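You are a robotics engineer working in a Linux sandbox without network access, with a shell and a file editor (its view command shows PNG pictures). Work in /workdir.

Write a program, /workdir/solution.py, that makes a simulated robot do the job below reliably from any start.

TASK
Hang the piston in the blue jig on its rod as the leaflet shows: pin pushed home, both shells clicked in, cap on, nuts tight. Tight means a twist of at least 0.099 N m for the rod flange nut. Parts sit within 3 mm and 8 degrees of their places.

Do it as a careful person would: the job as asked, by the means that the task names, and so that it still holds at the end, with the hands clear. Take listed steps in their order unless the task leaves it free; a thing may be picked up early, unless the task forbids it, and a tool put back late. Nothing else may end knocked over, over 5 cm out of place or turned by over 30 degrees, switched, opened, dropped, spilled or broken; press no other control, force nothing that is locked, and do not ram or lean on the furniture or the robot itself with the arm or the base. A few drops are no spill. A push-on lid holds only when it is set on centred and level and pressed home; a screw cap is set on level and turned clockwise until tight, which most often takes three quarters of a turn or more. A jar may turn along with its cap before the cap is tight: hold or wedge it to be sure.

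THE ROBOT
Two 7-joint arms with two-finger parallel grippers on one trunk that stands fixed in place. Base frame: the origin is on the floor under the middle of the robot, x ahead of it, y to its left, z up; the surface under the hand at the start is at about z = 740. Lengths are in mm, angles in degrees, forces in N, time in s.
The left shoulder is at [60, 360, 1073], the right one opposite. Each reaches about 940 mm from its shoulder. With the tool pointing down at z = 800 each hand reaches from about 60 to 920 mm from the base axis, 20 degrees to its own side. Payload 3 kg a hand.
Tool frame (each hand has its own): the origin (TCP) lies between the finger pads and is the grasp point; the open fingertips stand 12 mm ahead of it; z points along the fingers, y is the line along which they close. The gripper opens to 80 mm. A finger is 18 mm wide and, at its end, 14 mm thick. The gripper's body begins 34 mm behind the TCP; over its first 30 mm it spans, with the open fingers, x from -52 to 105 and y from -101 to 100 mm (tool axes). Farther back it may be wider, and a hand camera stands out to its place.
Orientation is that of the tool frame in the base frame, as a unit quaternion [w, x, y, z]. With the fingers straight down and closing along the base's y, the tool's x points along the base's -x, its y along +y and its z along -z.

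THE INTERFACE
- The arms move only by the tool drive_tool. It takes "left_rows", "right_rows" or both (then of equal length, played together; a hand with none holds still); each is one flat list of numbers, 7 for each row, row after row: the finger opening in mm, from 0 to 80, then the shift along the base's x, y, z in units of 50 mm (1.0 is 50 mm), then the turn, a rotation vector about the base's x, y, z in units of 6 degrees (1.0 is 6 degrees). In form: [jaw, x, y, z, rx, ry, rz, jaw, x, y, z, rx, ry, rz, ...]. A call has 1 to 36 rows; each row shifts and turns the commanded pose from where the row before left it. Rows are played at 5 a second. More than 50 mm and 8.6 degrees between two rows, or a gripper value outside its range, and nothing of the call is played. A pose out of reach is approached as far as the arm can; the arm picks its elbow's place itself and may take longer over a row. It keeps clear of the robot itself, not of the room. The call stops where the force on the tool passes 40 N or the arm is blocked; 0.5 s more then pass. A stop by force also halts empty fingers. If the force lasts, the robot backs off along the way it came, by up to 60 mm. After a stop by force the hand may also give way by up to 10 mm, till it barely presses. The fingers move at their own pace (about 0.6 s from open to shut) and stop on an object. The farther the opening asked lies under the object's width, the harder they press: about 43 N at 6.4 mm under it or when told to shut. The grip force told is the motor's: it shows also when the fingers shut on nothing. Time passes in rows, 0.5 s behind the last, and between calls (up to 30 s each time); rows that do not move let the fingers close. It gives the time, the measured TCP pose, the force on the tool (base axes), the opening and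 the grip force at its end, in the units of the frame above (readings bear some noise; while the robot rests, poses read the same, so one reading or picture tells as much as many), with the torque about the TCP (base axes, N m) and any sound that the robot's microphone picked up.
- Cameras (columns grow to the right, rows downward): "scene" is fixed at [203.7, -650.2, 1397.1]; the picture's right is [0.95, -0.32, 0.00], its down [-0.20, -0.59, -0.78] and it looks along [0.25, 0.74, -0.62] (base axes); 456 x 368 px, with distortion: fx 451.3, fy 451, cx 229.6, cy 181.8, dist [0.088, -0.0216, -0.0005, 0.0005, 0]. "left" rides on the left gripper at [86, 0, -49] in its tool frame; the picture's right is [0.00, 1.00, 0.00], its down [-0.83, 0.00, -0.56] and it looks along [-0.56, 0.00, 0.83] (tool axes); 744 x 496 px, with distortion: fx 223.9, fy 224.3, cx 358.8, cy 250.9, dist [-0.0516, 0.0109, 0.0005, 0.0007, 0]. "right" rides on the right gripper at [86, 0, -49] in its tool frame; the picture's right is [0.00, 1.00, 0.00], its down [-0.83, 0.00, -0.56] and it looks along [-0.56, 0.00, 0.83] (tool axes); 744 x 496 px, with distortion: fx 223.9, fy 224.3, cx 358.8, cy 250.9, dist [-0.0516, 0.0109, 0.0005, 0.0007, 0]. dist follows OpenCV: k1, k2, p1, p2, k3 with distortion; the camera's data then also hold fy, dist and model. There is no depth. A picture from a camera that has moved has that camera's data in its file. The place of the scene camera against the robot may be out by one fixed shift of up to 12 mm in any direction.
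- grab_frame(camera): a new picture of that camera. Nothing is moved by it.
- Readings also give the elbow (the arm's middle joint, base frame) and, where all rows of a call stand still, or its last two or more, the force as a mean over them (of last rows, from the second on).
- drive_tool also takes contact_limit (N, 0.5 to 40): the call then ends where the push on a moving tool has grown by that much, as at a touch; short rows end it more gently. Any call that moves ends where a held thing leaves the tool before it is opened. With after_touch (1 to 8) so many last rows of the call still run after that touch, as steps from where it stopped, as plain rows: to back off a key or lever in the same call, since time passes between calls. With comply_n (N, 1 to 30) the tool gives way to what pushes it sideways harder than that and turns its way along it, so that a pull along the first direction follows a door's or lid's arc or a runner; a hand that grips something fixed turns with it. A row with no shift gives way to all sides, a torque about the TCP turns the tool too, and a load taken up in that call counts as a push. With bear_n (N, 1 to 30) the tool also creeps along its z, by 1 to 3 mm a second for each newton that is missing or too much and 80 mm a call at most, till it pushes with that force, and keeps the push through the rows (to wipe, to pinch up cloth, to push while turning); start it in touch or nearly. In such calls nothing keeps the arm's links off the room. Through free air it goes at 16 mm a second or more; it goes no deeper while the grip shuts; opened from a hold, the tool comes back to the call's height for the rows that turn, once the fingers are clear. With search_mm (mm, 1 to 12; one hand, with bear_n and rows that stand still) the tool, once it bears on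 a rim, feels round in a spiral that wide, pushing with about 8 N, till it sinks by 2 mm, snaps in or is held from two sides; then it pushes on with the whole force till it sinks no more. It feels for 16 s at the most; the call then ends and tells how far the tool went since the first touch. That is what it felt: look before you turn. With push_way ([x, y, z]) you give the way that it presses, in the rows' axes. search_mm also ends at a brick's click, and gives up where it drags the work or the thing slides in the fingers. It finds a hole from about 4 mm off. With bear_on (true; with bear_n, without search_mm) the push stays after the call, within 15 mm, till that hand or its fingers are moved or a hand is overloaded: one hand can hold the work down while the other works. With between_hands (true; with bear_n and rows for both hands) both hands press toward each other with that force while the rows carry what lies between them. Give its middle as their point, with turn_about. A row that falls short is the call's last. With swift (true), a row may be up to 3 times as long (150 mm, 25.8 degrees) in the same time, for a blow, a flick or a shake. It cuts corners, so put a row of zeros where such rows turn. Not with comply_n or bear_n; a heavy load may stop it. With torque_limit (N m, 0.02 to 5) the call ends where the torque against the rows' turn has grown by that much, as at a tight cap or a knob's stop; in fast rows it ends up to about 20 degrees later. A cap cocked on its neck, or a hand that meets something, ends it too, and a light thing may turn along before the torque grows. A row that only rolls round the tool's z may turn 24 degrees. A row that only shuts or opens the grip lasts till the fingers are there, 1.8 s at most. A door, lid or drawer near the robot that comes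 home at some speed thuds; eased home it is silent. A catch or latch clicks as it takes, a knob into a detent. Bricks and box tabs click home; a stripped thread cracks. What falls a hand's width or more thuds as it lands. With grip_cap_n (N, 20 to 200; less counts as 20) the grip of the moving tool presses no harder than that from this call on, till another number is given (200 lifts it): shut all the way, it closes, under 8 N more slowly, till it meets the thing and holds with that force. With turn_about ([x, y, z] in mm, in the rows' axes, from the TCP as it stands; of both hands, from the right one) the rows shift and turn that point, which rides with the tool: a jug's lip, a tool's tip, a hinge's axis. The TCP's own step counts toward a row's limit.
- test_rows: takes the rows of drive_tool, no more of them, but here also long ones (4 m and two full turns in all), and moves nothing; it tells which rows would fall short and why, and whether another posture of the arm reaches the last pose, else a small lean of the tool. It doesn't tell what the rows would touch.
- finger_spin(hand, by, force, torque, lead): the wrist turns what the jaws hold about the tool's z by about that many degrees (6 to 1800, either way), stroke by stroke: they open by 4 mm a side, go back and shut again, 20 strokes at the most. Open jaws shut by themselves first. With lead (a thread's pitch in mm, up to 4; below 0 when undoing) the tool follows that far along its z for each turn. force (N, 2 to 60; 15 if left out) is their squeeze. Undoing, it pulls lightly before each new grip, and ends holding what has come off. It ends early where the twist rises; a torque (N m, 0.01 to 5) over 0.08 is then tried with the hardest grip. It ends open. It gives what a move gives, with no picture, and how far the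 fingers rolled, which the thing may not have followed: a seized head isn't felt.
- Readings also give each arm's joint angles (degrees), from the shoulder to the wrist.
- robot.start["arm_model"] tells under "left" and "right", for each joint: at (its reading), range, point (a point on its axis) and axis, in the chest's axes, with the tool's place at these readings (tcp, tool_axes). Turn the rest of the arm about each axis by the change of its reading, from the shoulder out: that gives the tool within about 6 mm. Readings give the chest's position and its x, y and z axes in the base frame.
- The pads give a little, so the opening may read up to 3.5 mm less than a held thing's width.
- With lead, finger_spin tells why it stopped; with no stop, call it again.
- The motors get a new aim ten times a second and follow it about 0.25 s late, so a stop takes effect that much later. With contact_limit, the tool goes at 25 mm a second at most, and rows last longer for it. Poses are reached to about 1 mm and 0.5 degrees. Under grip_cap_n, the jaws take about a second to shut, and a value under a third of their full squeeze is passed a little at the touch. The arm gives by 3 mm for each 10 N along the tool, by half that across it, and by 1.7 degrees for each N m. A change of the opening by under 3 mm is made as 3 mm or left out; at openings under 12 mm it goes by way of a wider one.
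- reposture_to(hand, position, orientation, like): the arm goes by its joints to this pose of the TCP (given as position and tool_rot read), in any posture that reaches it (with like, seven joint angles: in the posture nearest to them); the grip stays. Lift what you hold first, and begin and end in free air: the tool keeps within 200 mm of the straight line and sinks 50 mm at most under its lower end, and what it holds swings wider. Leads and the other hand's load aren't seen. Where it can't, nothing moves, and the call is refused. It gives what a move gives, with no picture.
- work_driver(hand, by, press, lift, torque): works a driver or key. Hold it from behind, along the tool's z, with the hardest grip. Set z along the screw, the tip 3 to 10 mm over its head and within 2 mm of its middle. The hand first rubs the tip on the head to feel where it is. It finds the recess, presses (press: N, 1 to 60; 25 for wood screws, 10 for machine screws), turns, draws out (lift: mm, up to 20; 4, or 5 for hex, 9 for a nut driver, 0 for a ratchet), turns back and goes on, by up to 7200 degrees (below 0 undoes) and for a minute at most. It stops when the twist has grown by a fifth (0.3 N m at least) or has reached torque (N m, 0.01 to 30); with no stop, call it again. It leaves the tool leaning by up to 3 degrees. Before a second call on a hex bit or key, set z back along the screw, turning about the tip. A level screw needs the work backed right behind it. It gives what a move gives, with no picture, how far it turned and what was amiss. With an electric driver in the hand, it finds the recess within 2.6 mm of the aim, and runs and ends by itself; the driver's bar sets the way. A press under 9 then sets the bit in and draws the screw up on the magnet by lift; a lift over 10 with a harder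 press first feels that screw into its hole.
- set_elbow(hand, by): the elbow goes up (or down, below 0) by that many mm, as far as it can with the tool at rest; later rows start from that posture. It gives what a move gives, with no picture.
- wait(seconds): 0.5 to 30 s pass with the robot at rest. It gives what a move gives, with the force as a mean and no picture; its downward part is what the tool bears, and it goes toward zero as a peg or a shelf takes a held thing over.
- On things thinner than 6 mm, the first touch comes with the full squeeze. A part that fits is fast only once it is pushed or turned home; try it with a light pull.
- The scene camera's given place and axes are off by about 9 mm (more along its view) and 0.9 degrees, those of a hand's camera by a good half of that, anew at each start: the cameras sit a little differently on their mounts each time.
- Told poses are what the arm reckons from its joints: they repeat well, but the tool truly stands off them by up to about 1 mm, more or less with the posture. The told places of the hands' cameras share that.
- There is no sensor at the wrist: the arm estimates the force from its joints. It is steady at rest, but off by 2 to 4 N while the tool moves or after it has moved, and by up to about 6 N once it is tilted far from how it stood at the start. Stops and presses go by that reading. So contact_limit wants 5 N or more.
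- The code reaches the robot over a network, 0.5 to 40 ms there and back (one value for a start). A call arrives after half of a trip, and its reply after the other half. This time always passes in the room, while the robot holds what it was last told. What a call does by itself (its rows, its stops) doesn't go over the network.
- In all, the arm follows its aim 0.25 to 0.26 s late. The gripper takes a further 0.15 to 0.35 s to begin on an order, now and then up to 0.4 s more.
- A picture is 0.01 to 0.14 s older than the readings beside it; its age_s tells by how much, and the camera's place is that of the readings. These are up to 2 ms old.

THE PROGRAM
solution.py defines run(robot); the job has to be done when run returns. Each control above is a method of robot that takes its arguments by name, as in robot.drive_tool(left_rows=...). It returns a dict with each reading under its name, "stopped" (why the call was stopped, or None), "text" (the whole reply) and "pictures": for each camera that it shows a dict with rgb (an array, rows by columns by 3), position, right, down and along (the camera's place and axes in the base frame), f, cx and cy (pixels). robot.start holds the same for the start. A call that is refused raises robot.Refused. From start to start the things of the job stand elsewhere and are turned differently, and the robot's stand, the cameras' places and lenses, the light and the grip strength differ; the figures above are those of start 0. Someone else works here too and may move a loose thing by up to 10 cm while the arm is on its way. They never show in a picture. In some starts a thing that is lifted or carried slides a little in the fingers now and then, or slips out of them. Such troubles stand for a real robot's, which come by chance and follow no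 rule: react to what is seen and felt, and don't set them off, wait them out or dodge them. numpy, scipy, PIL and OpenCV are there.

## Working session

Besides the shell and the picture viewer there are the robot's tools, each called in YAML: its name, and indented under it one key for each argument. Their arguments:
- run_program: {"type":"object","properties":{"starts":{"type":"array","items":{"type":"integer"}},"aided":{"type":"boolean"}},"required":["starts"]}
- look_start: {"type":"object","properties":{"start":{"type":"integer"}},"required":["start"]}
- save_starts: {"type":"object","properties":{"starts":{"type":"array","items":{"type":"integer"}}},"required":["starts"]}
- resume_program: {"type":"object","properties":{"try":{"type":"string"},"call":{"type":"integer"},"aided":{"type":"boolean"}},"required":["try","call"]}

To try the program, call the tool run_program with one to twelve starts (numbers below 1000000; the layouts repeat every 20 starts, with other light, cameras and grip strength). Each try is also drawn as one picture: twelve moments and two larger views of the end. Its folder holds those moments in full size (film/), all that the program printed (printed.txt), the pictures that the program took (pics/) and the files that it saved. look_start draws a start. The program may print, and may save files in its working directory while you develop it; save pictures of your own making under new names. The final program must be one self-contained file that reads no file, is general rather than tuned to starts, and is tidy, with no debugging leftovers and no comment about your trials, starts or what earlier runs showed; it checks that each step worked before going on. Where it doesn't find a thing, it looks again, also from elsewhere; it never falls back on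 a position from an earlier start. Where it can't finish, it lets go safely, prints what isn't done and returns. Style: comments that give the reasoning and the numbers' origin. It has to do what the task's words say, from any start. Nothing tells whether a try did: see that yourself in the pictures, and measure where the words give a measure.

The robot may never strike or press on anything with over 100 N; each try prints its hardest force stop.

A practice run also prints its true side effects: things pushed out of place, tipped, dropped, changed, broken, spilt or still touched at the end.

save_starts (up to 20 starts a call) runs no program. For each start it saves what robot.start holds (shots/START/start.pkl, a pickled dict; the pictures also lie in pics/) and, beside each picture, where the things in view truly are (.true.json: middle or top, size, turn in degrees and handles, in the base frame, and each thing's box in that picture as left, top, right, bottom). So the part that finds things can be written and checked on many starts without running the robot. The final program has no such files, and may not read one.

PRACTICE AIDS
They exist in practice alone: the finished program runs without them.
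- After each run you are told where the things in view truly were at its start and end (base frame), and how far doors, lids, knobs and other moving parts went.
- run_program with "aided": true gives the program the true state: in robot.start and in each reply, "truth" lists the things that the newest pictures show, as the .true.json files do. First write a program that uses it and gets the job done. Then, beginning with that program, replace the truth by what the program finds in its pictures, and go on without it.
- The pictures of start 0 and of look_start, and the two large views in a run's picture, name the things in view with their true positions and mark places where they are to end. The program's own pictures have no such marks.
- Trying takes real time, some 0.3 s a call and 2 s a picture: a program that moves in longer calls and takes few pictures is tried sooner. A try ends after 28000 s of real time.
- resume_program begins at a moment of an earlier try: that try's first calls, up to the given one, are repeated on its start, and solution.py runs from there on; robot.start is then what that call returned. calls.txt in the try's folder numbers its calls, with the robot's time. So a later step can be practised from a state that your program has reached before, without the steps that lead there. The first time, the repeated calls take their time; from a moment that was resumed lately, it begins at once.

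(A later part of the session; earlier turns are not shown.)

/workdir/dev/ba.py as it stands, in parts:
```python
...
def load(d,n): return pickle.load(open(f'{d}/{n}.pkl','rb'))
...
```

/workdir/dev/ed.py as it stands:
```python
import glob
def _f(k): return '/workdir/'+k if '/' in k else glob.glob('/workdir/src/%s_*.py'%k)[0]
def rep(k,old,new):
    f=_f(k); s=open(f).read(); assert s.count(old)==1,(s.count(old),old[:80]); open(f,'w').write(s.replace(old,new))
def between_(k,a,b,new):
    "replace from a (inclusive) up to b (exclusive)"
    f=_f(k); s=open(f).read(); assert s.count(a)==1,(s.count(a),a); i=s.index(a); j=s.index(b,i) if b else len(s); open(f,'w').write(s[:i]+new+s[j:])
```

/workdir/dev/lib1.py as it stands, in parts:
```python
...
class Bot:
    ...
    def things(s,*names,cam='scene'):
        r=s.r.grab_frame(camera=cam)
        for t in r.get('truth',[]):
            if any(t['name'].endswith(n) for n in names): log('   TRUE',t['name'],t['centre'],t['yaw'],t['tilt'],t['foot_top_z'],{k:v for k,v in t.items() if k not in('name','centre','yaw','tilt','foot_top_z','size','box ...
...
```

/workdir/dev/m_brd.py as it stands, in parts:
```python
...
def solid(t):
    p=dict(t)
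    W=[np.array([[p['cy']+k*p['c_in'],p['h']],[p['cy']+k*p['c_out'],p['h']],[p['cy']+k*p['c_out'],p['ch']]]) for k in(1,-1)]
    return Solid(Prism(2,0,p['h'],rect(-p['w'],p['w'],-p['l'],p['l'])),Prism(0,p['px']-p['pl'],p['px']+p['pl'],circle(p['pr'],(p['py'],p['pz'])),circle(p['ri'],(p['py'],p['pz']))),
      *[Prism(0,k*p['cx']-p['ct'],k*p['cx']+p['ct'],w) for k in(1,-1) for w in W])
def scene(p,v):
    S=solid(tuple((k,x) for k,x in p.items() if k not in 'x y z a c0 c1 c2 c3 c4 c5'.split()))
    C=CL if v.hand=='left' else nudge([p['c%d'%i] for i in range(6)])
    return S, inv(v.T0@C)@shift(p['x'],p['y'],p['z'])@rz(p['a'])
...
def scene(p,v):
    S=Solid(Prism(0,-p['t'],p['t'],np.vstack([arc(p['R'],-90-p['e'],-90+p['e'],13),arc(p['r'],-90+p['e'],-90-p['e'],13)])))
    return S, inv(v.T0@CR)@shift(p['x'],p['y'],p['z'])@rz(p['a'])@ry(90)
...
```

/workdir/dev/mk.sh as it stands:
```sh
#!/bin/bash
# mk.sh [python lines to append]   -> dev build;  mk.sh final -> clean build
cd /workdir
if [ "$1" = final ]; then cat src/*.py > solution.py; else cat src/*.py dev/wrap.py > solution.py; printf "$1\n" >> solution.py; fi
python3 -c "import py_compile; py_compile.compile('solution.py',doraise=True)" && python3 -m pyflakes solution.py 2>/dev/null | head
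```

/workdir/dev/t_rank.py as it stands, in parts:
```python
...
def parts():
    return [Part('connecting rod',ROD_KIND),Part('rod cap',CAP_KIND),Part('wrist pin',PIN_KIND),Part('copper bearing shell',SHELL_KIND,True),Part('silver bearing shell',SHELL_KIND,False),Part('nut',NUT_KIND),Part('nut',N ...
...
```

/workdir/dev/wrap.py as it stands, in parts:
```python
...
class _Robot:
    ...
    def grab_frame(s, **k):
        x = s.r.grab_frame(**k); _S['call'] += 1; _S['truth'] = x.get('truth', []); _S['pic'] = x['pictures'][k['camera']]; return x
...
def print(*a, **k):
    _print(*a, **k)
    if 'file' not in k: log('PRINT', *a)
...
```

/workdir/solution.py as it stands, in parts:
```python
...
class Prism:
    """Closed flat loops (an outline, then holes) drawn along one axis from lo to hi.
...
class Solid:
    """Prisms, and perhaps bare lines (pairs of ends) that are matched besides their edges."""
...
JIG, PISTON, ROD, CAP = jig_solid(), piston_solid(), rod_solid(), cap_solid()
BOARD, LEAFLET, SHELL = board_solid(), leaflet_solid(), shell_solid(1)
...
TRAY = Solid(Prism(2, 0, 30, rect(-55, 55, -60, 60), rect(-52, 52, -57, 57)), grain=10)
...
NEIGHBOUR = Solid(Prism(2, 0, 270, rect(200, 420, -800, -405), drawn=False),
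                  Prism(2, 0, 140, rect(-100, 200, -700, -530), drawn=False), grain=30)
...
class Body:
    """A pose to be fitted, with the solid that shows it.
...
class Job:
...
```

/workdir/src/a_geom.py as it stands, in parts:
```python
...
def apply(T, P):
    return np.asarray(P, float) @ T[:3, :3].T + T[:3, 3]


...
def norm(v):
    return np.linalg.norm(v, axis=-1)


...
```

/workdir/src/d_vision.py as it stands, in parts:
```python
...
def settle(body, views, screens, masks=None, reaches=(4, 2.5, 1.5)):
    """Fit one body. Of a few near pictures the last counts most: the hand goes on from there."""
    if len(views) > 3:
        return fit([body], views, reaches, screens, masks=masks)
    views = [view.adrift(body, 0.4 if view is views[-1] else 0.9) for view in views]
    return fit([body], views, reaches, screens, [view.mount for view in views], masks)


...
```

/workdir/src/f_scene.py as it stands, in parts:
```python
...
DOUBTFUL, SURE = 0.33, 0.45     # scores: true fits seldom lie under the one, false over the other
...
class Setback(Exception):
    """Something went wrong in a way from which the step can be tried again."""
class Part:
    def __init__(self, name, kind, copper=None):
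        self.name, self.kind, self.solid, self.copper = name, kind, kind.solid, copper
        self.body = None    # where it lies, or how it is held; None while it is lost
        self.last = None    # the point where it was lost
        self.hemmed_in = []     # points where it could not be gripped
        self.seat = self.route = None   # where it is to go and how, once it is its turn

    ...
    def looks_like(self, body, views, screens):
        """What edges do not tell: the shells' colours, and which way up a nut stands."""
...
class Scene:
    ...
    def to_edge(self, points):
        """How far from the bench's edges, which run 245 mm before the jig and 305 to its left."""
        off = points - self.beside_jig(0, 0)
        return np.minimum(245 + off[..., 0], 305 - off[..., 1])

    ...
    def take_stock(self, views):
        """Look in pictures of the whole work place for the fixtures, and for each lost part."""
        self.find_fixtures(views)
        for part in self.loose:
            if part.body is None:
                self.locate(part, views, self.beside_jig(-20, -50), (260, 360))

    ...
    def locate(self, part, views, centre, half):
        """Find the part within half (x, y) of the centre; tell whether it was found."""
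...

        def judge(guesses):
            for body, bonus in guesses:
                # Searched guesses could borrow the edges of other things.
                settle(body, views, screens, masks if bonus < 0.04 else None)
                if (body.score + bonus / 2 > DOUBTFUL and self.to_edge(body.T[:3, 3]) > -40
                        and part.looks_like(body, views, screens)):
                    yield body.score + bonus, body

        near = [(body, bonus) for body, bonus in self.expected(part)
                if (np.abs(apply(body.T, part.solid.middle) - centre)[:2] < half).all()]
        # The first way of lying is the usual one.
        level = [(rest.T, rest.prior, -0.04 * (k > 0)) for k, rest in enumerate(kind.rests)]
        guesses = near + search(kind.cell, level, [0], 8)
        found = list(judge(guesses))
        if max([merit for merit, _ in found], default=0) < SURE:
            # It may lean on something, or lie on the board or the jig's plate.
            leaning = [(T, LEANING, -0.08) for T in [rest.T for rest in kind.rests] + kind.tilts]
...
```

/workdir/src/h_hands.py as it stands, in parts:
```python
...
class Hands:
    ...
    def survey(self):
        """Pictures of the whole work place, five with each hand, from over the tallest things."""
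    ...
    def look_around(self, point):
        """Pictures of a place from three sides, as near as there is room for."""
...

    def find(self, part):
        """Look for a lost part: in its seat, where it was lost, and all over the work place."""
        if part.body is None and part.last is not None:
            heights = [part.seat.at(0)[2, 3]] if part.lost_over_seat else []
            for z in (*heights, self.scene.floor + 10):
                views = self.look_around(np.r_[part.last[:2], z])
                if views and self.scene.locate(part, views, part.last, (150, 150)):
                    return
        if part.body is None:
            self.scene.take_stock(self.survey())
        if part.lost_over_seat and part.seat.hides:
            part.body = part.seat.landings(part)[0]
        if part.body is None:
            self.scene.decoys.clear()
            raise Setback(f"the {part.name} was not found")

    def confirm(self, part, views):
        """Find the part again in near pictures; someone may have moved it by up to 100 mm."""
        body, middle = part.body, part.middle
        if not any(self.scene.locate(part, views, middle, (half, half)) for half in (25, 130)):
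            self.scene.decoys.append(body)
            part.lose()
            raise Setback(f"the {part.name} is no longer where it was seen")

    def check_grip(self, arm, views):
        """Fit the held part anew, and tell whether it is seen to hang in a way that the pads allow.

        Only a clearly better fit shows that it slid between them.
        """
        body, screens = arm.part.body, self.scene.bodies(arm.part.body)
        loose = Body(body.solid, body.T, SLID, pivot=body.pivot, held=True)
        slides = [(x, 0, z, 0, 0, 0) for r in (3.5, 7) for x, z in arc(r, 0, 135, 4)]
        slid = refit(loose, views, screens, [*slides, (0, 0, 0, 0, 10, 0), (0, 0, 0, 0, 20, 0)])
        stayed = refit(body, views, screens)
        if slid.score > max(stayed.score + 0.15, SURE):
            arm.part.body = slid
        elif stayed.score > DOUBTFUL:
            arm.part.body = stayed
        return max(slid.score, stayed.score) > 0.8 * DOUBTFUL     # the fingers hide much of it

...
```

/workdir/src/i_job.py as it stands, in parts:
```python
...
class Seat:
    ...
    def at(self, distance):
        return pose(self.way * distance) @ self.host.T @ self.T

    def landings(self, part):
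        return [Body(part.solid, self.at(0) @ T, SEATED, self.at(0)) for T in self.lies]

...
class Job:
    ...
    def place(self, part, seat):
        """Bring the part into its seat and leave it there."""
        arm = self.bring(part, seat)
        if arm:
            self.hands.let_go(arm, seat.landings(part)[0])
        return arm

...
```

View /workdir/dev/v.png

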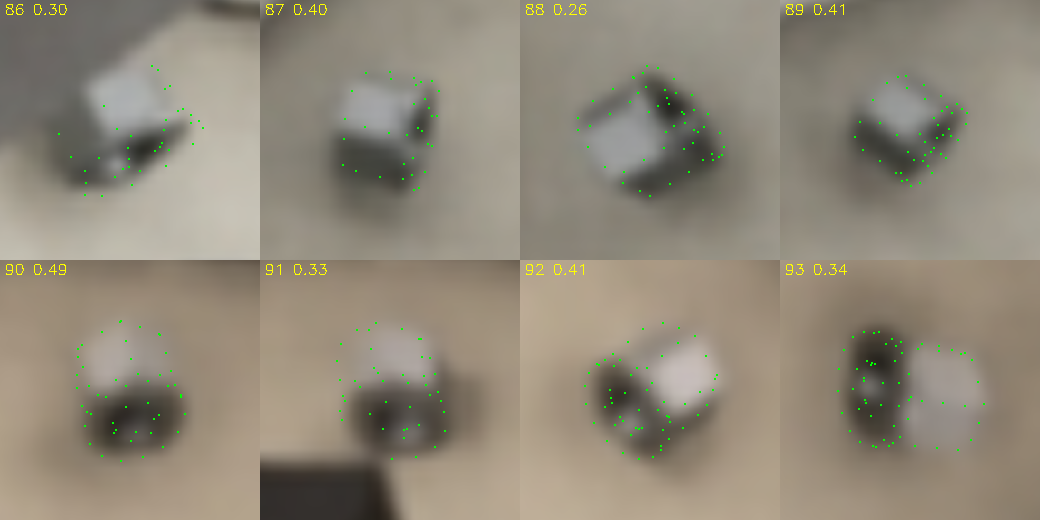

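```bash
cd /workdir && cat dev/wrap.py; ls dev/*.py | tr '\n' ' '; sed -n 530,545p runs/033_start35/calls.txt | cut -c1-120
```

```text
# ======== dev logging (not part of the final program) ========
import pickle, time, functools, traceback
np.set_printoptions(suppress=True, precision=1, linewidth=200)
_LOG = open('log.txt', 'w'); _S = {'call': 0, 'truth': {}, 'depth': 0, 'n': 0, 't': 0}
def log(*a): print(' ' * _S['depth'] + ' '.join(str(x) for x in a), file=_LOG, flush=True)
def _p(T): return '%s' % T[:3, 3].round(1).tolist()
def _tilt(T): return 'tilt %.0f yaw %.0f' % (angle(T[:3, 2], (0, 0, -1)), np.degrees(np.arctan2(-T[1, 0], -T[0, 0])))
_NAMES = {'rod': 'connecting rod', 'cap': 'rod cap', 'pin': 'wrist pin', 'copper shell': 'copper bearing shell', 'silver shell': 'silver bearing shell', 'first nut': 'nut', 'second nut': 'nut', 'piston': 'piston'}
def _true(name, p):
    c = [t for t in _S['truth'] if t['name'].endswith(_NAMES[name])]
    if not c: return ''
    t = min(c, key=lambda t: norm(np.array(t['centre']) - p))
    return 'TRUE-est %s tilt %s yaw %s' % ((np.array(t['centre']) - p).round(1).tolist(), t['tilt'], t['yaw'])
def _mid(b): return (b.solid.skin.min(0) + b.solid.skin.max(0)) / 2
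def _wrap(cls, name, after=None, before=None):
    f = getattr(cls, name)
    @functools.wraps(f)
    def g(*a, **k):
        if before: log(before(*a, **k))
        _S['depth'] += bool(before); t = time.process_time()
        try: r = f(*a, **k)
        finally: _S['depth'] -= bool(before)
        if after:
            x = after(r, *a, **k); dt = time.process_time() - t
            if x: log(x, '(cpu %.0fs)' % dt if dt > 2 else '')
        return r
    setattr(cls, name, g)
_call = Arm.call
def _call2(self, control, **k):
    _S['call'] += 1; err = ''
    try: err = x = _call(self, control, **k); err = x * x.startswith('refused'); return x
    except Setback as e: err = 'SETBACK ' + str(e); raise
    finally:
        r = self.readings; h = self.side
        opt = {a: b for a, b in k.items() if not a.endswith('_rows') and a not in ('hand', 'position', 'orientation', 'like', 'push_way')}
        extra = {a: (r[a] if a == 'fingers rolled' else r.pop(a)) for a in list(r) if not a.startswith(('left', 'right', 'chest', 'text', 'pictures', 'stopped', 'truth', 'time', 'stops so', 'arm_model'))}
        log('#%d t%.0f %s %s%s' % (_S['call'], r['time'], h[0], control[:5], opt or ''), _p(self.tool), 'w', self.width, 'F', r[h + '_wrist_force'], 'J', self.joints.round().astype(int).tolist(),
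            ('like %s' % np.round(k['like']).astype(int).tolist()) if 'like' in k and np.abs(self.joints - k['like']).max() > 5 else '', (r['stopped'] or '')[:(50 if 'as much as' in (r['stopped'] or '') else 300)], extra or '', err)
Arm.call = _call2
class _Robot:
    def __init__(s, r): s.r = r; s.start = r.start; s.Refused = r.Refused
    def __getattr__(s, n): return getattr(s.r, n)
    def grab_frame(s, **k):
        x = s.r.grab_frame(**k); _S['call'] += 1; _S['truth'] = x.get('truth', []); _S['pic'] = x['pictures'][k['camera']]; return x
_look = Arm.look
def _look2(self):
    v = _look(self); _S['n'] += 1; v.n = _S['n']
    cv2.imwrite('v%03d.jpg' % v.n, _S['pic']['rgb'][:, :, ::-1], [1, 98, cv2.IMWRITE_JPEG_SAMPLING_FACTOR, cv2.IMWRITE_JPEG_SAMPLING_FACTOR_444])
    pickle.dump(dict(pic={k: x for k, x in _S['pic'].items() if k != 'rgb'}, tool=v.tool, opening=v.opening, mount=self.mount.T, side=self.side, truth=_S['truth']), open('v%03d.pkl' % v.n, 'wb'))
    log('view', v.n); return v
Arm.look = _look2
def _dump(tag, views, bodies, scene):
    names = {id(b): n for n, b in scene.fixed.items()}; names.update({id(p.body): p.name for p in scene.loose})
    def pack(b): return (names.get(id(b), '?'), b.T, b.held, [(p.axis, p.lo, p.hi, p.loops, p.drawn, p.floor) for p in b.solid.prisms], b.solid.lines, b.prior, b.frame, b.pivot)
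    pickle.dump(dict(views=[v.n for v in views], bodies=[pack(b) for b in bodies if b], others=[pack(b) for b in scene.bodies(*bodies)]), open('s%03d_%s.pkl' % (views[-1].n, tag.replace(' ', '_')), 'wb'))
def _located(r, self, part, views, centre, half):
    _dump('loc_' + part.name, views, [part.body], self)
    if not r: return 'locate %s half %s: NONE %s' % (part.name, half, _true(part.name, np.array(centre)))
    b = part.body; m = apply(b.T, _mid(b))
    return 'locate %s half %s: %s up %s score %.2f %s %s' % (part.name, half, m.round(1).tolist(), b.T[2, :3].round(2).tolist(), b.score, 'LEAN' * bool(b.prior[2] == 5), _true(part.name, m))
_wrap(Scene, 'locate', _located)
_wrap(Scene, 'calibrate', lambda r, s, v: 'calibrate %s jig %s piston %s %.2f %.2f mounts %s' % (r, _p(s.fixed['jig'].T), _p(s.fixed['piston'].T), s.fixed['jig'].score, s.fixed['piston'].score, [x.mount.offset() for x in (v[0], v[-1])]))
_wrap(Scene, 'find_fixtures', lambda r, s, v: 'fixtures %s' % [(n, _p(b.T), round(b.score, 2)) for n, b in s.fixed.items() if n in ('leaflet', 'tray', 'board')])
_refit = refit
def refit(body, views, screens, nudges=(), masks=None):
    b = _refit(body, views, screens, nudges, masks)
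    if masks: return b
    if b.held and len(nudges): log('slid? %.2f' % b.score, (apply(b.T, b.pivot) - apply(body.T, body.pivot)).round(1).tolist(), turn_of(b.T @ inv(body.T))[1].round()); return b
    d = inv(body.T) @ b.T
    T = b.placed(views[-1]); nm = {id(PISTON): 'piston', id(ROD): 'rod', id(CAP): 'cap', id(PIN): 'pin', id(NUT): 'first nut'}.get(id(b.solid), 'rod' if len(b.solid.prisms) > 7 else 'cap' if len(b.solid.prisms) == 2 else 'copper shell')
    mid = {'rod': (0, 0, 68.5), 'piston': (0, 0, -4)}.get(nm, _mid(b)); m = apply(T, mid)
    if nm == 'copper shell': nm = min(('copper shell', 'silver shell'), key=lambda n: min([norm(np.array(t['centre']) - m) for t in _S['truth'] if t['name'].endswith(_NAMES[n])] + [999]))
    log('refit', nm, 'held' * b.held, 'score %.2f' % b.score, 'moved', (apply(b.T, b.pivot) - apply(body.T, body.pivot)).round(1).tolist(), turn_of(b.T @ inv(body.T)).round(1).tolist(), 'at', m.round(1).tolist(), _true(nm, m))
    _dump('refit_' + nm + '_held' * b.held, views, [b, body], _S['scene']); return b
for _n in ('survey', 'look_around'): _wrap(Hands, _n, before=lambda *a, n=_n: n.upper())
_wrap(Hands, 'pick', before=lambda s, p, o: 'PICK %s %s grip %d open %.0f cost %.1f %s %s' % (p.name, o.arm.side, o.index // len(p.kind.twins), o.opened, o.cost, _p(o.tool), _tilt(o.tool)))
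_wrap(Hands, 'approach', before=lambda s, p, r: 'APPROACH %s to_go %s' % (p.name, r.to_go))
_wrap(Hands, 'drag', before=lambda s, p, r: 'DRAG %s' % p.name)
_wrap(Hands, 'put_down', before=lambda s, a: 'PUT DOWN %s' % a.part.name)
_wrap(Hands, 'plan_drop', lambda r, *a: 'drop cost %.1f at %s tool %s up %s' % (r[0].cost, _p(r[1]), _tilt(r[0].tool), r[2].T[2, :3].round(2).tolist()))
_wrap(Hands, 'choose', lambda r, s, p, *a: 'CHOSE to %s: %s #%d cost %.1f %s %s' % (p, r.arm.side, r.index, r.cost, _p(r.tool), _tilt(r.tool)))
_wrap(Hands, 'hop', lambda r, s, a, g, q: None if r else 'HOP FAILED to %s %s' % (_p(g), _tilt(g)))
for _n in ('look_over', 'make_room', 'fit_rod', 'fit_pin', 'fit_copper', 'fit_silver', 'fit_cap', 'fit_nut', 'square_up', 'stand_back', 'line_up'): _wrap(Job, _n, before=lambda *a, n=_n: '=== ' + n)
_print = print
def print(*a, **k):
    _print(*a, **k)
    if 'file' not in k: log('PRINT', *a)
def run(robot):
    job = Job(_Robot(robot)); _S['scene'] = job.scene; t = time.process_time()
    if STEPS: job.steps = job.steps[:STEPS] + job.steps[-1:]
    try: job.run()
    except Exception: print(traceback.format_exc()[-700:])
    print('calls %d views %d time %.0f cpu %.0f' % (_S['call'], _S['n'], job.hands.arms[0].readings['time'], time.process_time() - t))
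STEPS = 0
dev/ba.py dev/cal.py dev/common.py dev/crop.py dev/e1.py dev/e10.py dev/e11.py dev/e12.py dev/e13.py dev/e14.py dev/e15.py dev/e16.py dev/e17.py dev/e2.py dev/e20.py dev/e21.py dev/e22.py dev/e23.py dev/e24.py dev/e25.py dev/e26.py dev/e3.py dev/e4.py dev/e5.py dev/e6.py dev/e7.py dev/e8.py dev/e9.py dev/ed.py dev/l.py dev/lay.py dev/lib0.py dev/lib1.py dev/m_brd.py dev/m_jig.py dev/m_rod.py dev/meas.py dev/mock.py dev/mos.py dev/o1.py dev/show.py dev/snap.py dev/t_ag.py dev/t_bias.py dev/t_cal.py dev/t_cal2.py dev/t_fall.py dev/t_find.py dev/t_held.py dev/t_held2.py dev/t_held3.py dev/t_hex.py dev/t_hs.py dev/t_ik.py dev/t_kind.py dev/t_leaf.py dev/t_loc.py dev/t_mos.py dev/t_nut.py dev/t_pad.py dev/t_pad2.py dev/t_pad3.py dev/t_pad4.py dev/t_parts.py dev/t_pick.py dev/t_pin.py dev/t_rank.py dev/t_rep.py dev/t_roll.py dev/t_set.py dev/t_shell.py dev/t_side.py dev/t_slip.py dev/tr.py dev/wr.py dev/wrap.py dev/x1.py 530 961.0 s drive_tool
531 962.1 s drive_tool
532 963.0 s drive_tool
533 965.2 s reposture_to
534 967.5 s reposture_to
535 969.4 s reposture_to
536 970.7 s reposture_to
537 972.3 s drive_tool
538 974.9 s reposture_to
539 977.5 s reposture_to
540 978.4 s drive_tool
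541 978.4 s grab_frame
542 980.9 s reposture_to
543 980.9 s grab_frame
544 982.3 s drive_tool
545 984.3 s reposture_to
```

```bash
cd /workdir && W=170 python3 dev/l.py 032_start36 "PRINT Setback: the second nut" "=== square_up" | cut -c1-170; echo; W=170 python3 dev/l.py 033_start35 "=== fit_rod" "=== fit_pin" | cut -c1-170
```

```text
PRINT Setback: the second nut slipped out of the fingers
=== fit_nut
 LOOK_AROUND
 locate second nut half (150,150): NONE err [41.9,-28.3,-20] tilt 0 yaw 142.0
 SURVEY
 fixtures [('leaflet','[682.4,-117.1,740]',0.58),('tray','[530.2,-529.7,740]',0.64),('board','[515.8,-264.7,740]',0.6)]
 locate second nut half (260,360): [254.1,-148.6,746.4] up [0,1,0] sc0.44 err [0.9,-0.4,0.6] tilt 90 yaw -95.0
 APPROACH second nut to_go [12.9 23.9 34.9]
  locate second nut half (25,25): [255.2,-149.1,746.4] up [0,1,0] sc0.47 err [-0.2,0.1,0.6] tilt 90 yaw -95.0
 PICK second nut right grip 20 open 31 cost 22.6 [256.7,-149.2,756.8] tilt 40 yaw -4
  #614 r drive<8> [257.2,-148.9,756.8] w 31.3
  #615 r drive [257.3,-149,756.8] w 13.9
 PUT DOWN second nut
  drop cost 13.9 at [331.1,-147.4,746] tool tilt 22 yaw -110 up [0,0,1]
  slid? 0.44 [0,0,0.3] 0.0
  refit first nut held sc0.43 moved [0.2,0,0.2] [0,0.1,0] at [329.4,-148.9,796.6] err [0.6,-0.1,-0.6] tilt 28 yaw 133.0
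  #625 r drive<8> [332.9,-142.5,758] w 13.9
 APPROACH second nut to_go [12.9 23.9 34.9]
  locate second nut half (25,25): [331.8,-144.9,746] up [0,0,1] sc0.47 err [0.2,-0.1,0] tilt 0 yaw 130.0
 PICK second nut left grip 0 open 29 cost 11.5 [331.8,-144.9,755.2] tilt 0 yaw -143
  #647 l drive<8> [332.1,-144.8,756.4] w 29.1
  #648 l drive [332.1,-144.8,756.4] w 12.4
 CHOSE to fit the second nut: left #4 cost 3.1 [501,-70.3,941.5] tilt 0 yaw -120
 slid? 0.45 [-0.2,0,0] 7.0
 refit first nut held sc0.40 moved [0.3,0,0.1] [0,0,0] at [501,-70.5,952.2] err [0,-0.5,-0.2] tilt 0 yaw 151.0
 refit rod sc0.55 moved [-0.9,0.1,0] [0,0,0.8] at [499.5,-100.1,851.8] err [0.5,0.1,-0.8] tilt 0 yaw -179.0
 #659 l drive<8> [500.2,-70.1,953.6] w 12.4
 #660 l drive<6> [499.9,-70.1,947] w 12.4 T11
 #661 l finge{'by': 600,'torque': 0.125,'lead': 1.25} [499.2,-69.5,944.9] w 21.7 F [1.9,-1.8,-0.2] {'fingers rolled': 600,'strokes': 5}
 #662 l drive<8> [499.1,-69.4,943.7] w 21.7
 #663 l finge{'by': 600,'torque': 0.125,'lead': 1.25} [498.5,-69.3,941.1] w 21.7 F [0.1,0.5,1] {'fingers rolled': 600,'strokes': 5}
 #664 l drive<8> [498.6,-69.6,942.4] w 21.7
 #665 l finge{'by': 600,'torque': 0.125,'lead': 1.25} [498.1,-69.1,939.8] w 21.7 F [0.1,0.6,0.3] {'fingers rolled': 600,'strokes': 5}
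 #666 l drive<8> [498.1,-69.1,939.8] w 21.7
 #667 l finge{'by': 600,'torque': 0.125,'lead': 1.25} [499,-68.3,938] w 21.7 F [0.2,-0.9,2.2] the twist at the wrist rose to the torque asked for {'fingers rolled': 349,'
=== square_up

=== fit_rod
 APPROACH rod to_go [13.2]
  locate rod half (25,25): [746.4,244.3,751] up [-1,0,0] sc0.69 err [1.6,-0.3,0] tilt 90 yaw 163.0
 PICK rod left grip 2 open 41 cost 12.6 [742.3,246.1,755.8] tilt 18 yaw 156
  #53 l drive<8> [741.6,246.3,755.1] w 41.0
  #54 l drive [741.5,246.4,755] w 22.7
  #55 l drive [742,246.4,800.4] w 0.0 F [1.5,-2.1,1.8] stopped in row 2 (left hand): the held thing left the tool; the commanded pose is now the measured one SETBACK the 
PRINT Setback: the rod slipped out of the fingers
=== fit_rod
 LOOK_AROUND
 locate rod half (150,150): [744.4,240.9,751] up [-1,0,0] sc0.68 err [0.6,0.1,0] tilt 90 yaw 161.0
 APPROACH rod to_go [13.2]
  locate rod half (25,25): [743.5,241.1,751] up [-1,0,0] sc0.69 err [1.5,-0.1,0] tilt 90 yaw 161.0
 PICK rod left grip 2 open 41 cost 15.6 [739.5,243,755.8] tilt 18 yaw 154
  #74 l drive<8> [739.9,242.8,755.2] w 40.6
  #75 l drive [739.8,243.1,755.1] w 22.7
 CHOSE to fit the rod: left #0 cost 3.4 [695,49.9,845.7] tilt 72 yaw -180
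 slid? 0.35 [4.1,0.2,3.1] -2.0
 refit rod held sc0.08 moved [-0.1,-0.1,-0.1] [0,-0.2,0.1] at [700.2,50,891.9] err [1.8,0,6.1] tilt 4 yaw 0.0
 refit piston sc0.64 moved [0.5,0.2,0] [0,0,-0.2] at [700.2,50.2,778.7] err [-0.2,-0.2,0.3] tilt 0 yaw -180.0
 #88 l drive<8> [695.8,49.9,878] w 22.4
 #89 l drive<6> [696.5,49.8,868.1] w 22.4
   ... 27 more
 #117 l drive<6> [701.3,49.9,866.6] w 22.1 T18
 #118 l drive<8> [692.2,50,877.5] w 22.1
 #119 l drive<6> [693.1,49.8,867.9] w 22.1 T18
PRINT Setback: the rod would not go in
PUT DOWN rod
 drop cost 15.5 at [677.5,216.4,751.2] tool tilt 18 yaw -140 up [-1,0,0]
 slid? 0.17 [0.1,0.2,0.3] -10.0
 refit rod held sc0.01 moved [0.3,0,0.1] [0,0.1,0] at [729.4,259.9,796.2] err [4.6,4.1,-2.2] tilt 98 yaw -138.0
 #129 l drive<8> [726.5,257.3,761.7] w 22.4
 #130 l drive<8> [726.4,257.1,757.5] w 22.1 T7
=== fit_rod
 APPROACH rod to_go [13.2]
  locate rod half (25,25): [734.8,264.5,751] up [-1,0,0] sc0.72 err [0.2,0.5,0] tilt 90 yaw -134.0
 PICK rod left grip 0 open 41 cost 13.1 [728.8,259.6,756.1] tilt 32 yaw 39
  #144 l drive<8> [729.2,259.1,755.4] w 41.3
  #145 l drive [729,259.2,755.8] w 22.7
 CHOSE to fit the rod: left #0 cost 4.0 [695.1,50.2,842.4] tilt 58 yaw -0
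 slid? 0.64 [-0.6,0,0.2] 1.0
 refit rod held sc0.63 moved [-0.3,0,0] [0.1,0.9,0] at [701.4,50.3,892.4] err [-1.4,-0.3,-0.4] tilt 0 yaw 0.0
 refit piston sc0.56 moved [0.7,0.4,0.1] [0,0,0.5] at [700.8,50.6,778.8] err [-0.8,-0.6,0.2] tilt 0 yaw -180.0
 #163 l drive<8> [696.1,50.4,874.3] w 22.7
 #164 l drive<6> [695.6,50.2,870.2] w 22.7 T11
   ... 6 more
 #171 l drive<8> [694.9,50.2,874.3] w 22.7
 #172 l drive<6> [694.5,50.8,861.1] w 22.7
 #173 l drive<8> [694.6,50.3,842.2] w 22.7 T10
 refit rod sc0.69 moved [0.1,0.2,0] [0.1,0,0] at [700.9,50.9,851.3] err [0.1,-0.9,-0.3] tilt 0 yaw 0.0
=== fit_pin
```

```bash
cd /workdir && python3 - <<'E'
exec(open('/workdir/dev/ed.py').read())
rep('h',"""        if slid.score > max(stayed.score + 0.15, SURE):
""","""        if slid.score > max(stayed.score + (0.15 if slid.score > SURE else 0.25), DOUBTFUL):
""")
between_('f',"        def judge(guesses):","        near = [",'''        def judge(guesses):
            for body, bonus in guesses:
                # Searched guesses could borrow the edges of other things.
                settle(body, views, screens, masks if bonus < 0.04 else None)
                if self.to_edge(body.T[:3, 3]) < -40:
                    continue
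                if body.score + bonus / 2 <= DOUBTFUL:
                    part.hunches.append(body)
                elif part.looks_like(body, views, screens):
                    yield body.score + bonus, body

        part.hunches = []
''')
rep('f',"""        self.hemmed_in = []     # points where it could not be gripped
""","""        self.hunches = []       # what looked most like it at the last search, but not enough so
        self.hemmed_in = []     # points where it could not be gripped
""")
between_('h',"    def find(self, part):","    def confirm(",'''    def find(self, part):
        """Look for a lost part: in its seat, where it was lost, and all over the work place.

        From afar a small part may show too faintly, so the likeliest places are seen from near.
        """
        def look(point, half):
            if part.body is None and (views := self.look_around(point)):
                self.scene.locate(part, views, point, (half, half))

        if part.body is None and part.last is not None:
            if part.lost_over_seat:
                look(np.r_[part.last[:2], part.seat.at(0)[2, 3]], 150)
            look(np.r_[part.last[:2], self.scene.floor + 10], 150)
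        if part.body is None:
            self.scene.take_stock(self.survey())
        if part.lost_over_seat and part.seat.hides:
            part.body = part.seat.landings(part)[0]
        hunches = sorted(part.hunches, key=lambda body: -body.score)
        fresh = (point for point in (apply(body.T, part.solid.middle) for body in hunches)
                 if all(norm(point - other) > 50 for other in part.sought))
        for point in islice(fresh, 3 * (part.body is None)):
            part.sought.append(point)
            look(point, 60)
        if part.body is None:
            self.scene.decoys.clear()
            raise Setback(f"the {part.name} was not found")

''')
E
grep -n "hemmed_in" src/*.py
```

```text
src/f_scene.py:23:        self.hemmed_in = []     # points where it could not be gripped
src/h_hands.py:415:            return 300 + 200 * sum(norm(end - p) < 40 for p in part.hemmed_in) - room.tree.query(
src/h_hands.py:428:        part.hemmed_in.append(before)
```

```bash
cd /workdir && python3 - <<'E'
exec(open('/workdir/dev/ed.py').read())
between_('h',"        def look(point, half):","    def confirm(",'''        def look(point, half):
            if part.body is None and (views := self.look_around(point)):
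                self.scene.locate(part, views, point, (half, half))

        if part.lost_over_seat:
            look(np.r_[part.last[:2], part.seat.at(0)[2, 3]], 150)
        if part.last is not None:
            look(np.r_[part.last[:2], self.scene.floor + 10], 150)
        if part.body is None:
            self.scene.take_stock(self.survey())
            points = []
            for body in sorted(part.hunches, key=lambda body: -body.score):
                point = apply(body.T, part.solid.middle)
                if len(points) < 3 and all(norm(point - other) > 50 for other in points):
                    points.append(point)
                    look(point, 60)
        if part.lost_over_seat and part.seat.hides:
            part.body = part.seat.landings(part)[0]
        if part.body is None:
            self.scene.decoys.clear()
            raise Setback(f"the {part.name} was not found")

''')
s=open('dev/wrap.py').read()
s=s.replace("""    job = Job(_Robot(robot)); _S['scene'] = job.scene; t = time.process_time()
""","""    r = _Robot(robot)
    if RESUME:
        R = pickle.loads(bytes.fromhex(RESUME)); r.start = dict(robot.start, arm_model=R['arm_model']); r.start.update(R['chest'])
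        r.start['pictures'] = {s: robot.grab_frame(camera=s)['pictures'][s] for s in ('left', 'right')}
    job = Job(r); _S['scene'] = sc = job.scene; t = time.process_time()
    if RESUME:
        sc.floor = 740.; parts = {p.name: p for p in sc.loose}; sc.loose = [parts[n] for n in R['loose']]
        for name, T, held, prisms, lines, prior, frame, pivot in R['bodies']:
            b = Body(Solid(*[Prism(a, lo, hi, *map(np.array, loops), drawn=dr, floor=fl) for a, lo, hi, loops, dr, fl in prisms], lines=lines), np.array(T), prior, np.array(frame), pivot); b.score = 0.5
            if name in R['loose']:
                if name == 'cap' and len(prisms) > 1: parts[name].solid = b.solid
                b.solid = parts[name].solid; parts[name].body = b
            else:
                b.solid = {'jig': JIG, 'piston': PISTON, 'board': BOARD, 'tray': TRAY, 'leaflet': LEAFLET, 'neighbour': NEIGHBOUR}.get(name, b.solid); sc.fixed[name] = b
        for a in job.hands.arms: a.mount.T = np.array(R['mounts'][a.side]); a.jaw = a.width
        for n, p in R['last'].items(): parts[n].last = np.array(p, float); parts[n].body = None
        job.steps = job.steps[R['step']:]
""").replace("STEPS = 0","STEPS = 0; RESUME = None")
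open('dev/wrap.py','w').write(s)
open('dev/res.py','w').write('''# res.py RUN SNAP STEP LOOSE LAST -> a line for mk.sh that restores the state for resume_program
import sys,pickle,glob,numpy as np
r,snap,step,loose,last=sys.argv[1:6]; d=glob.glob(f'/workdir/runs/{r}*')[0]
S=pickle.load(open(sorted(glob.glob(f'{d}/s{snap}*.pkl'))[0],'rb')); M={}
for f in sorted(glob.glob(d+'/v*.pkl')): p=pickle.load(open(f,'rb')); M[p['side']]=p['mount']
def plain(x):
    if isinstance(x,np.ndarray): return x.tolist()
    if isinstance(x,np.generic): return x.item()
    if isinstance(x,(list,tuple)): return [plain(y) for y in x]
    if isinstance(x,dict): return {k:plain(v) for k,v in x.items()}
    return x
st=pickle.load(open('/workdir/shots/0/start.pkl','rb'))
R=dict(bodies=[b for b in S['others']+S['bodies'] if not b[2]],mounts=M,step=int(step),loose=loose.split(','),last=eval(last),arm_model=st['arm_model'],chest={k:st[k] for k in st if k.startswith('chest')})
print("RESUME='%s'"%pickle.dumps(plain(R)).hex())
''')
E
dev/mk.sh "TRIES=6\n$(python3 dev/res.py 033_start35 084_loc 9 'second nut' "{'second nut':(665,-21,965)}")"; wc -c solution.py
```

```text
169587 solution.py
```

resume_program:
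  try: "033_start35"
  call: 537
  aided: true

```text
start 35: the program ran to its end; ended at 1816 s after 490 calls; force stops 0; side effects: none; picture: runs/034_start35/film.png
truly, at the start (base frame, mm): short connecting rod middle [748.0, 244.0, 751.0], turned 163.0 degrees; short wrist pin middle [769.0, -90.0, 757.0], turned -84.0 degrees; rod cap middle [532.0, 226.0, 754.0], turned -26.0 degrees; copper bearing shell middle [615.0, -110.0, 749.0], turned 105.0 degrees; silver bearing shell middle [511.0, -67.0, 749.0], turned -18.0 degrees; rod flange nut middle [639.0, 132.0, 746.0], turned 151.0 degrees; rod flange nut middle [620.0, -252.0, 746.0], turned 60.0 degrees; scrap tray middle [730.0, -380.0, 755.0], turned -90.0 degrees; wear plate middle [550.0, -495.0, 743.0], turned -90.0 degrees; shell board middle [774.0, -130.0, 751.0], turned -174.0 degrees; new piston middle [700.0, 50.0, 779.0], turned -180.0 degrees
truly, at the end (base frame, mm): short connecting rod middle [700.0, 50.0, 851.0], turned 0.0 degrees; short wrist pin middle [699.0, 50.0, 783.0], turned -90.0 degrees; rod cap middle [700.0, 50.0, 909.0], turned 1.0 degrees; copper bearing shell middle [700.0, 49.0, 884.0], turned 0.0 degrees; rod flange nut middle [700.0, 19.0, 929.0], turned 143.0 degrees; rod flange nut middle [868.0, -72.0, 747.0], turned 99.0 degrees; hex key middle [550.0, -785.0, 788.0], turned -90.0 degrees; pump cover middle [550.0, -645.0, 755.0], turned -90.0 degrees; key block middle [550.0, -785.0, 760.0], turned -90.0 degrees; wear plate middle [550.0, -495.0, 743.0], turned -90.0 degrees; cover screw middle [662.0, -710.0, 766.0], turned -90.0 degrees; cover screw middle [662.0, -780.0, 766.0], turned -90.0 degrees
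Setback: the second nut was not found
Setback: the second nut was not found
Setback: the second nut was not found
Setback: the second nut was not found
Setback: the second nut was not found
Setback: the second nut was not found
Not done: tighten the second nut; turn the piston square again
calls 488 views 114 time 1816 cpu 252
```

```bash
cd /workdir && W=170 python3 dev/l.py 034_start35 "=== fit_nut" "PRINT Setback" | cut -c1-170; A=1 python3 dev/l.py 034_start35 "LOOK_AROUND" "locate" 1;  sed -n 1,200p runs/034_start35/log.txt | grep -e " view" -e SURVEY -e locate | awk '{printf "%s %s|",$1,$2}' | cut -c1-400
```

```text
=== fit_nut
 LOOK_AROUND
 locate second nut half (150,150): NONE err [35,40,179] tilt 0 yaw 143.0
 SURVEY
 fixtures [('leaflet','[903.9,-16.3,740]',0.6),('tray','[729.1,-377.7,740]',0.65),('board','[772.6,-128.7,740]',0.61)]
 locate second nut half (260,360): NONE err [20.4,18.9,189] tilt 0 yaw 143.0
 LOOK_AROUND
 LOOK_AROUND
 locate second nut half (60,60): NONE err [157.5,-168.2,183] tilt 0 yaw 143.0
 LOOK_AROUND
 locate second nut half (60,60): NONE err [140.1,95.3,-0.6] tilt 90 yaw 99.0
PRINT Setback: the second nut was not found
 LOOK_AROUND
 LOOK_AROUND
  #50 r repos [642.2,55.1,963.7] w 80.0
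  #51 r repos [531.9,187.1,956.2] w 80.0
  #52 r drive [531.3,187.2,856.6] w 80.0
  #54 r repos [539.3,176.6,856.4] w 80.0
  #56 r repos [509.8,71.7,873.1] w 80.0
  #57 r repos [480,-31.4,889.4] w 80.0
  #58 r repos [450.3,-137.1,906] w 80.0
  #59 r repos [420.3,-241.3,922.8] w 80.0
  #60 r repos [389.9,-345.4,939.6] w 80.0
  #61 r repos [360.1,-450.7,957.1] w 80.0
  #62 r repos [330,-555.3,973.5] w 80.0
  #63 r repos [300.3,-659.6,990.6] w 80.0
  #64 l repos [361.8,535.7,955.6] w 79.7
  #65 l repos [424.2,411.2,921] w 79.7
  #66 l repos [486.9,285.9,887.8] w 79.7
  #67 l repos [548.8,160.6,852.8] w 79.7
 locate second nut half (60,60): NONE err [157.5,-168.2,183] tilt 0 yaw 143.0
view 1|view 2|view 3|locate second|SURVEY |view 4|view 5|view 6|view 7|view 8|view 9|view 10|view 11|view 12|view 13|locate second|view 14|view 15|view 16|locate second|view 17|view 18|view 19|locate second|view 20|view 21|view 22|locate second|SURVEY |view 23|view 24|view 25|view 26|view 27|view 28|view 29|view 30|view 31|view 32|locate second|view 33|view 34|view 35|locate second|view 36|view 37
```

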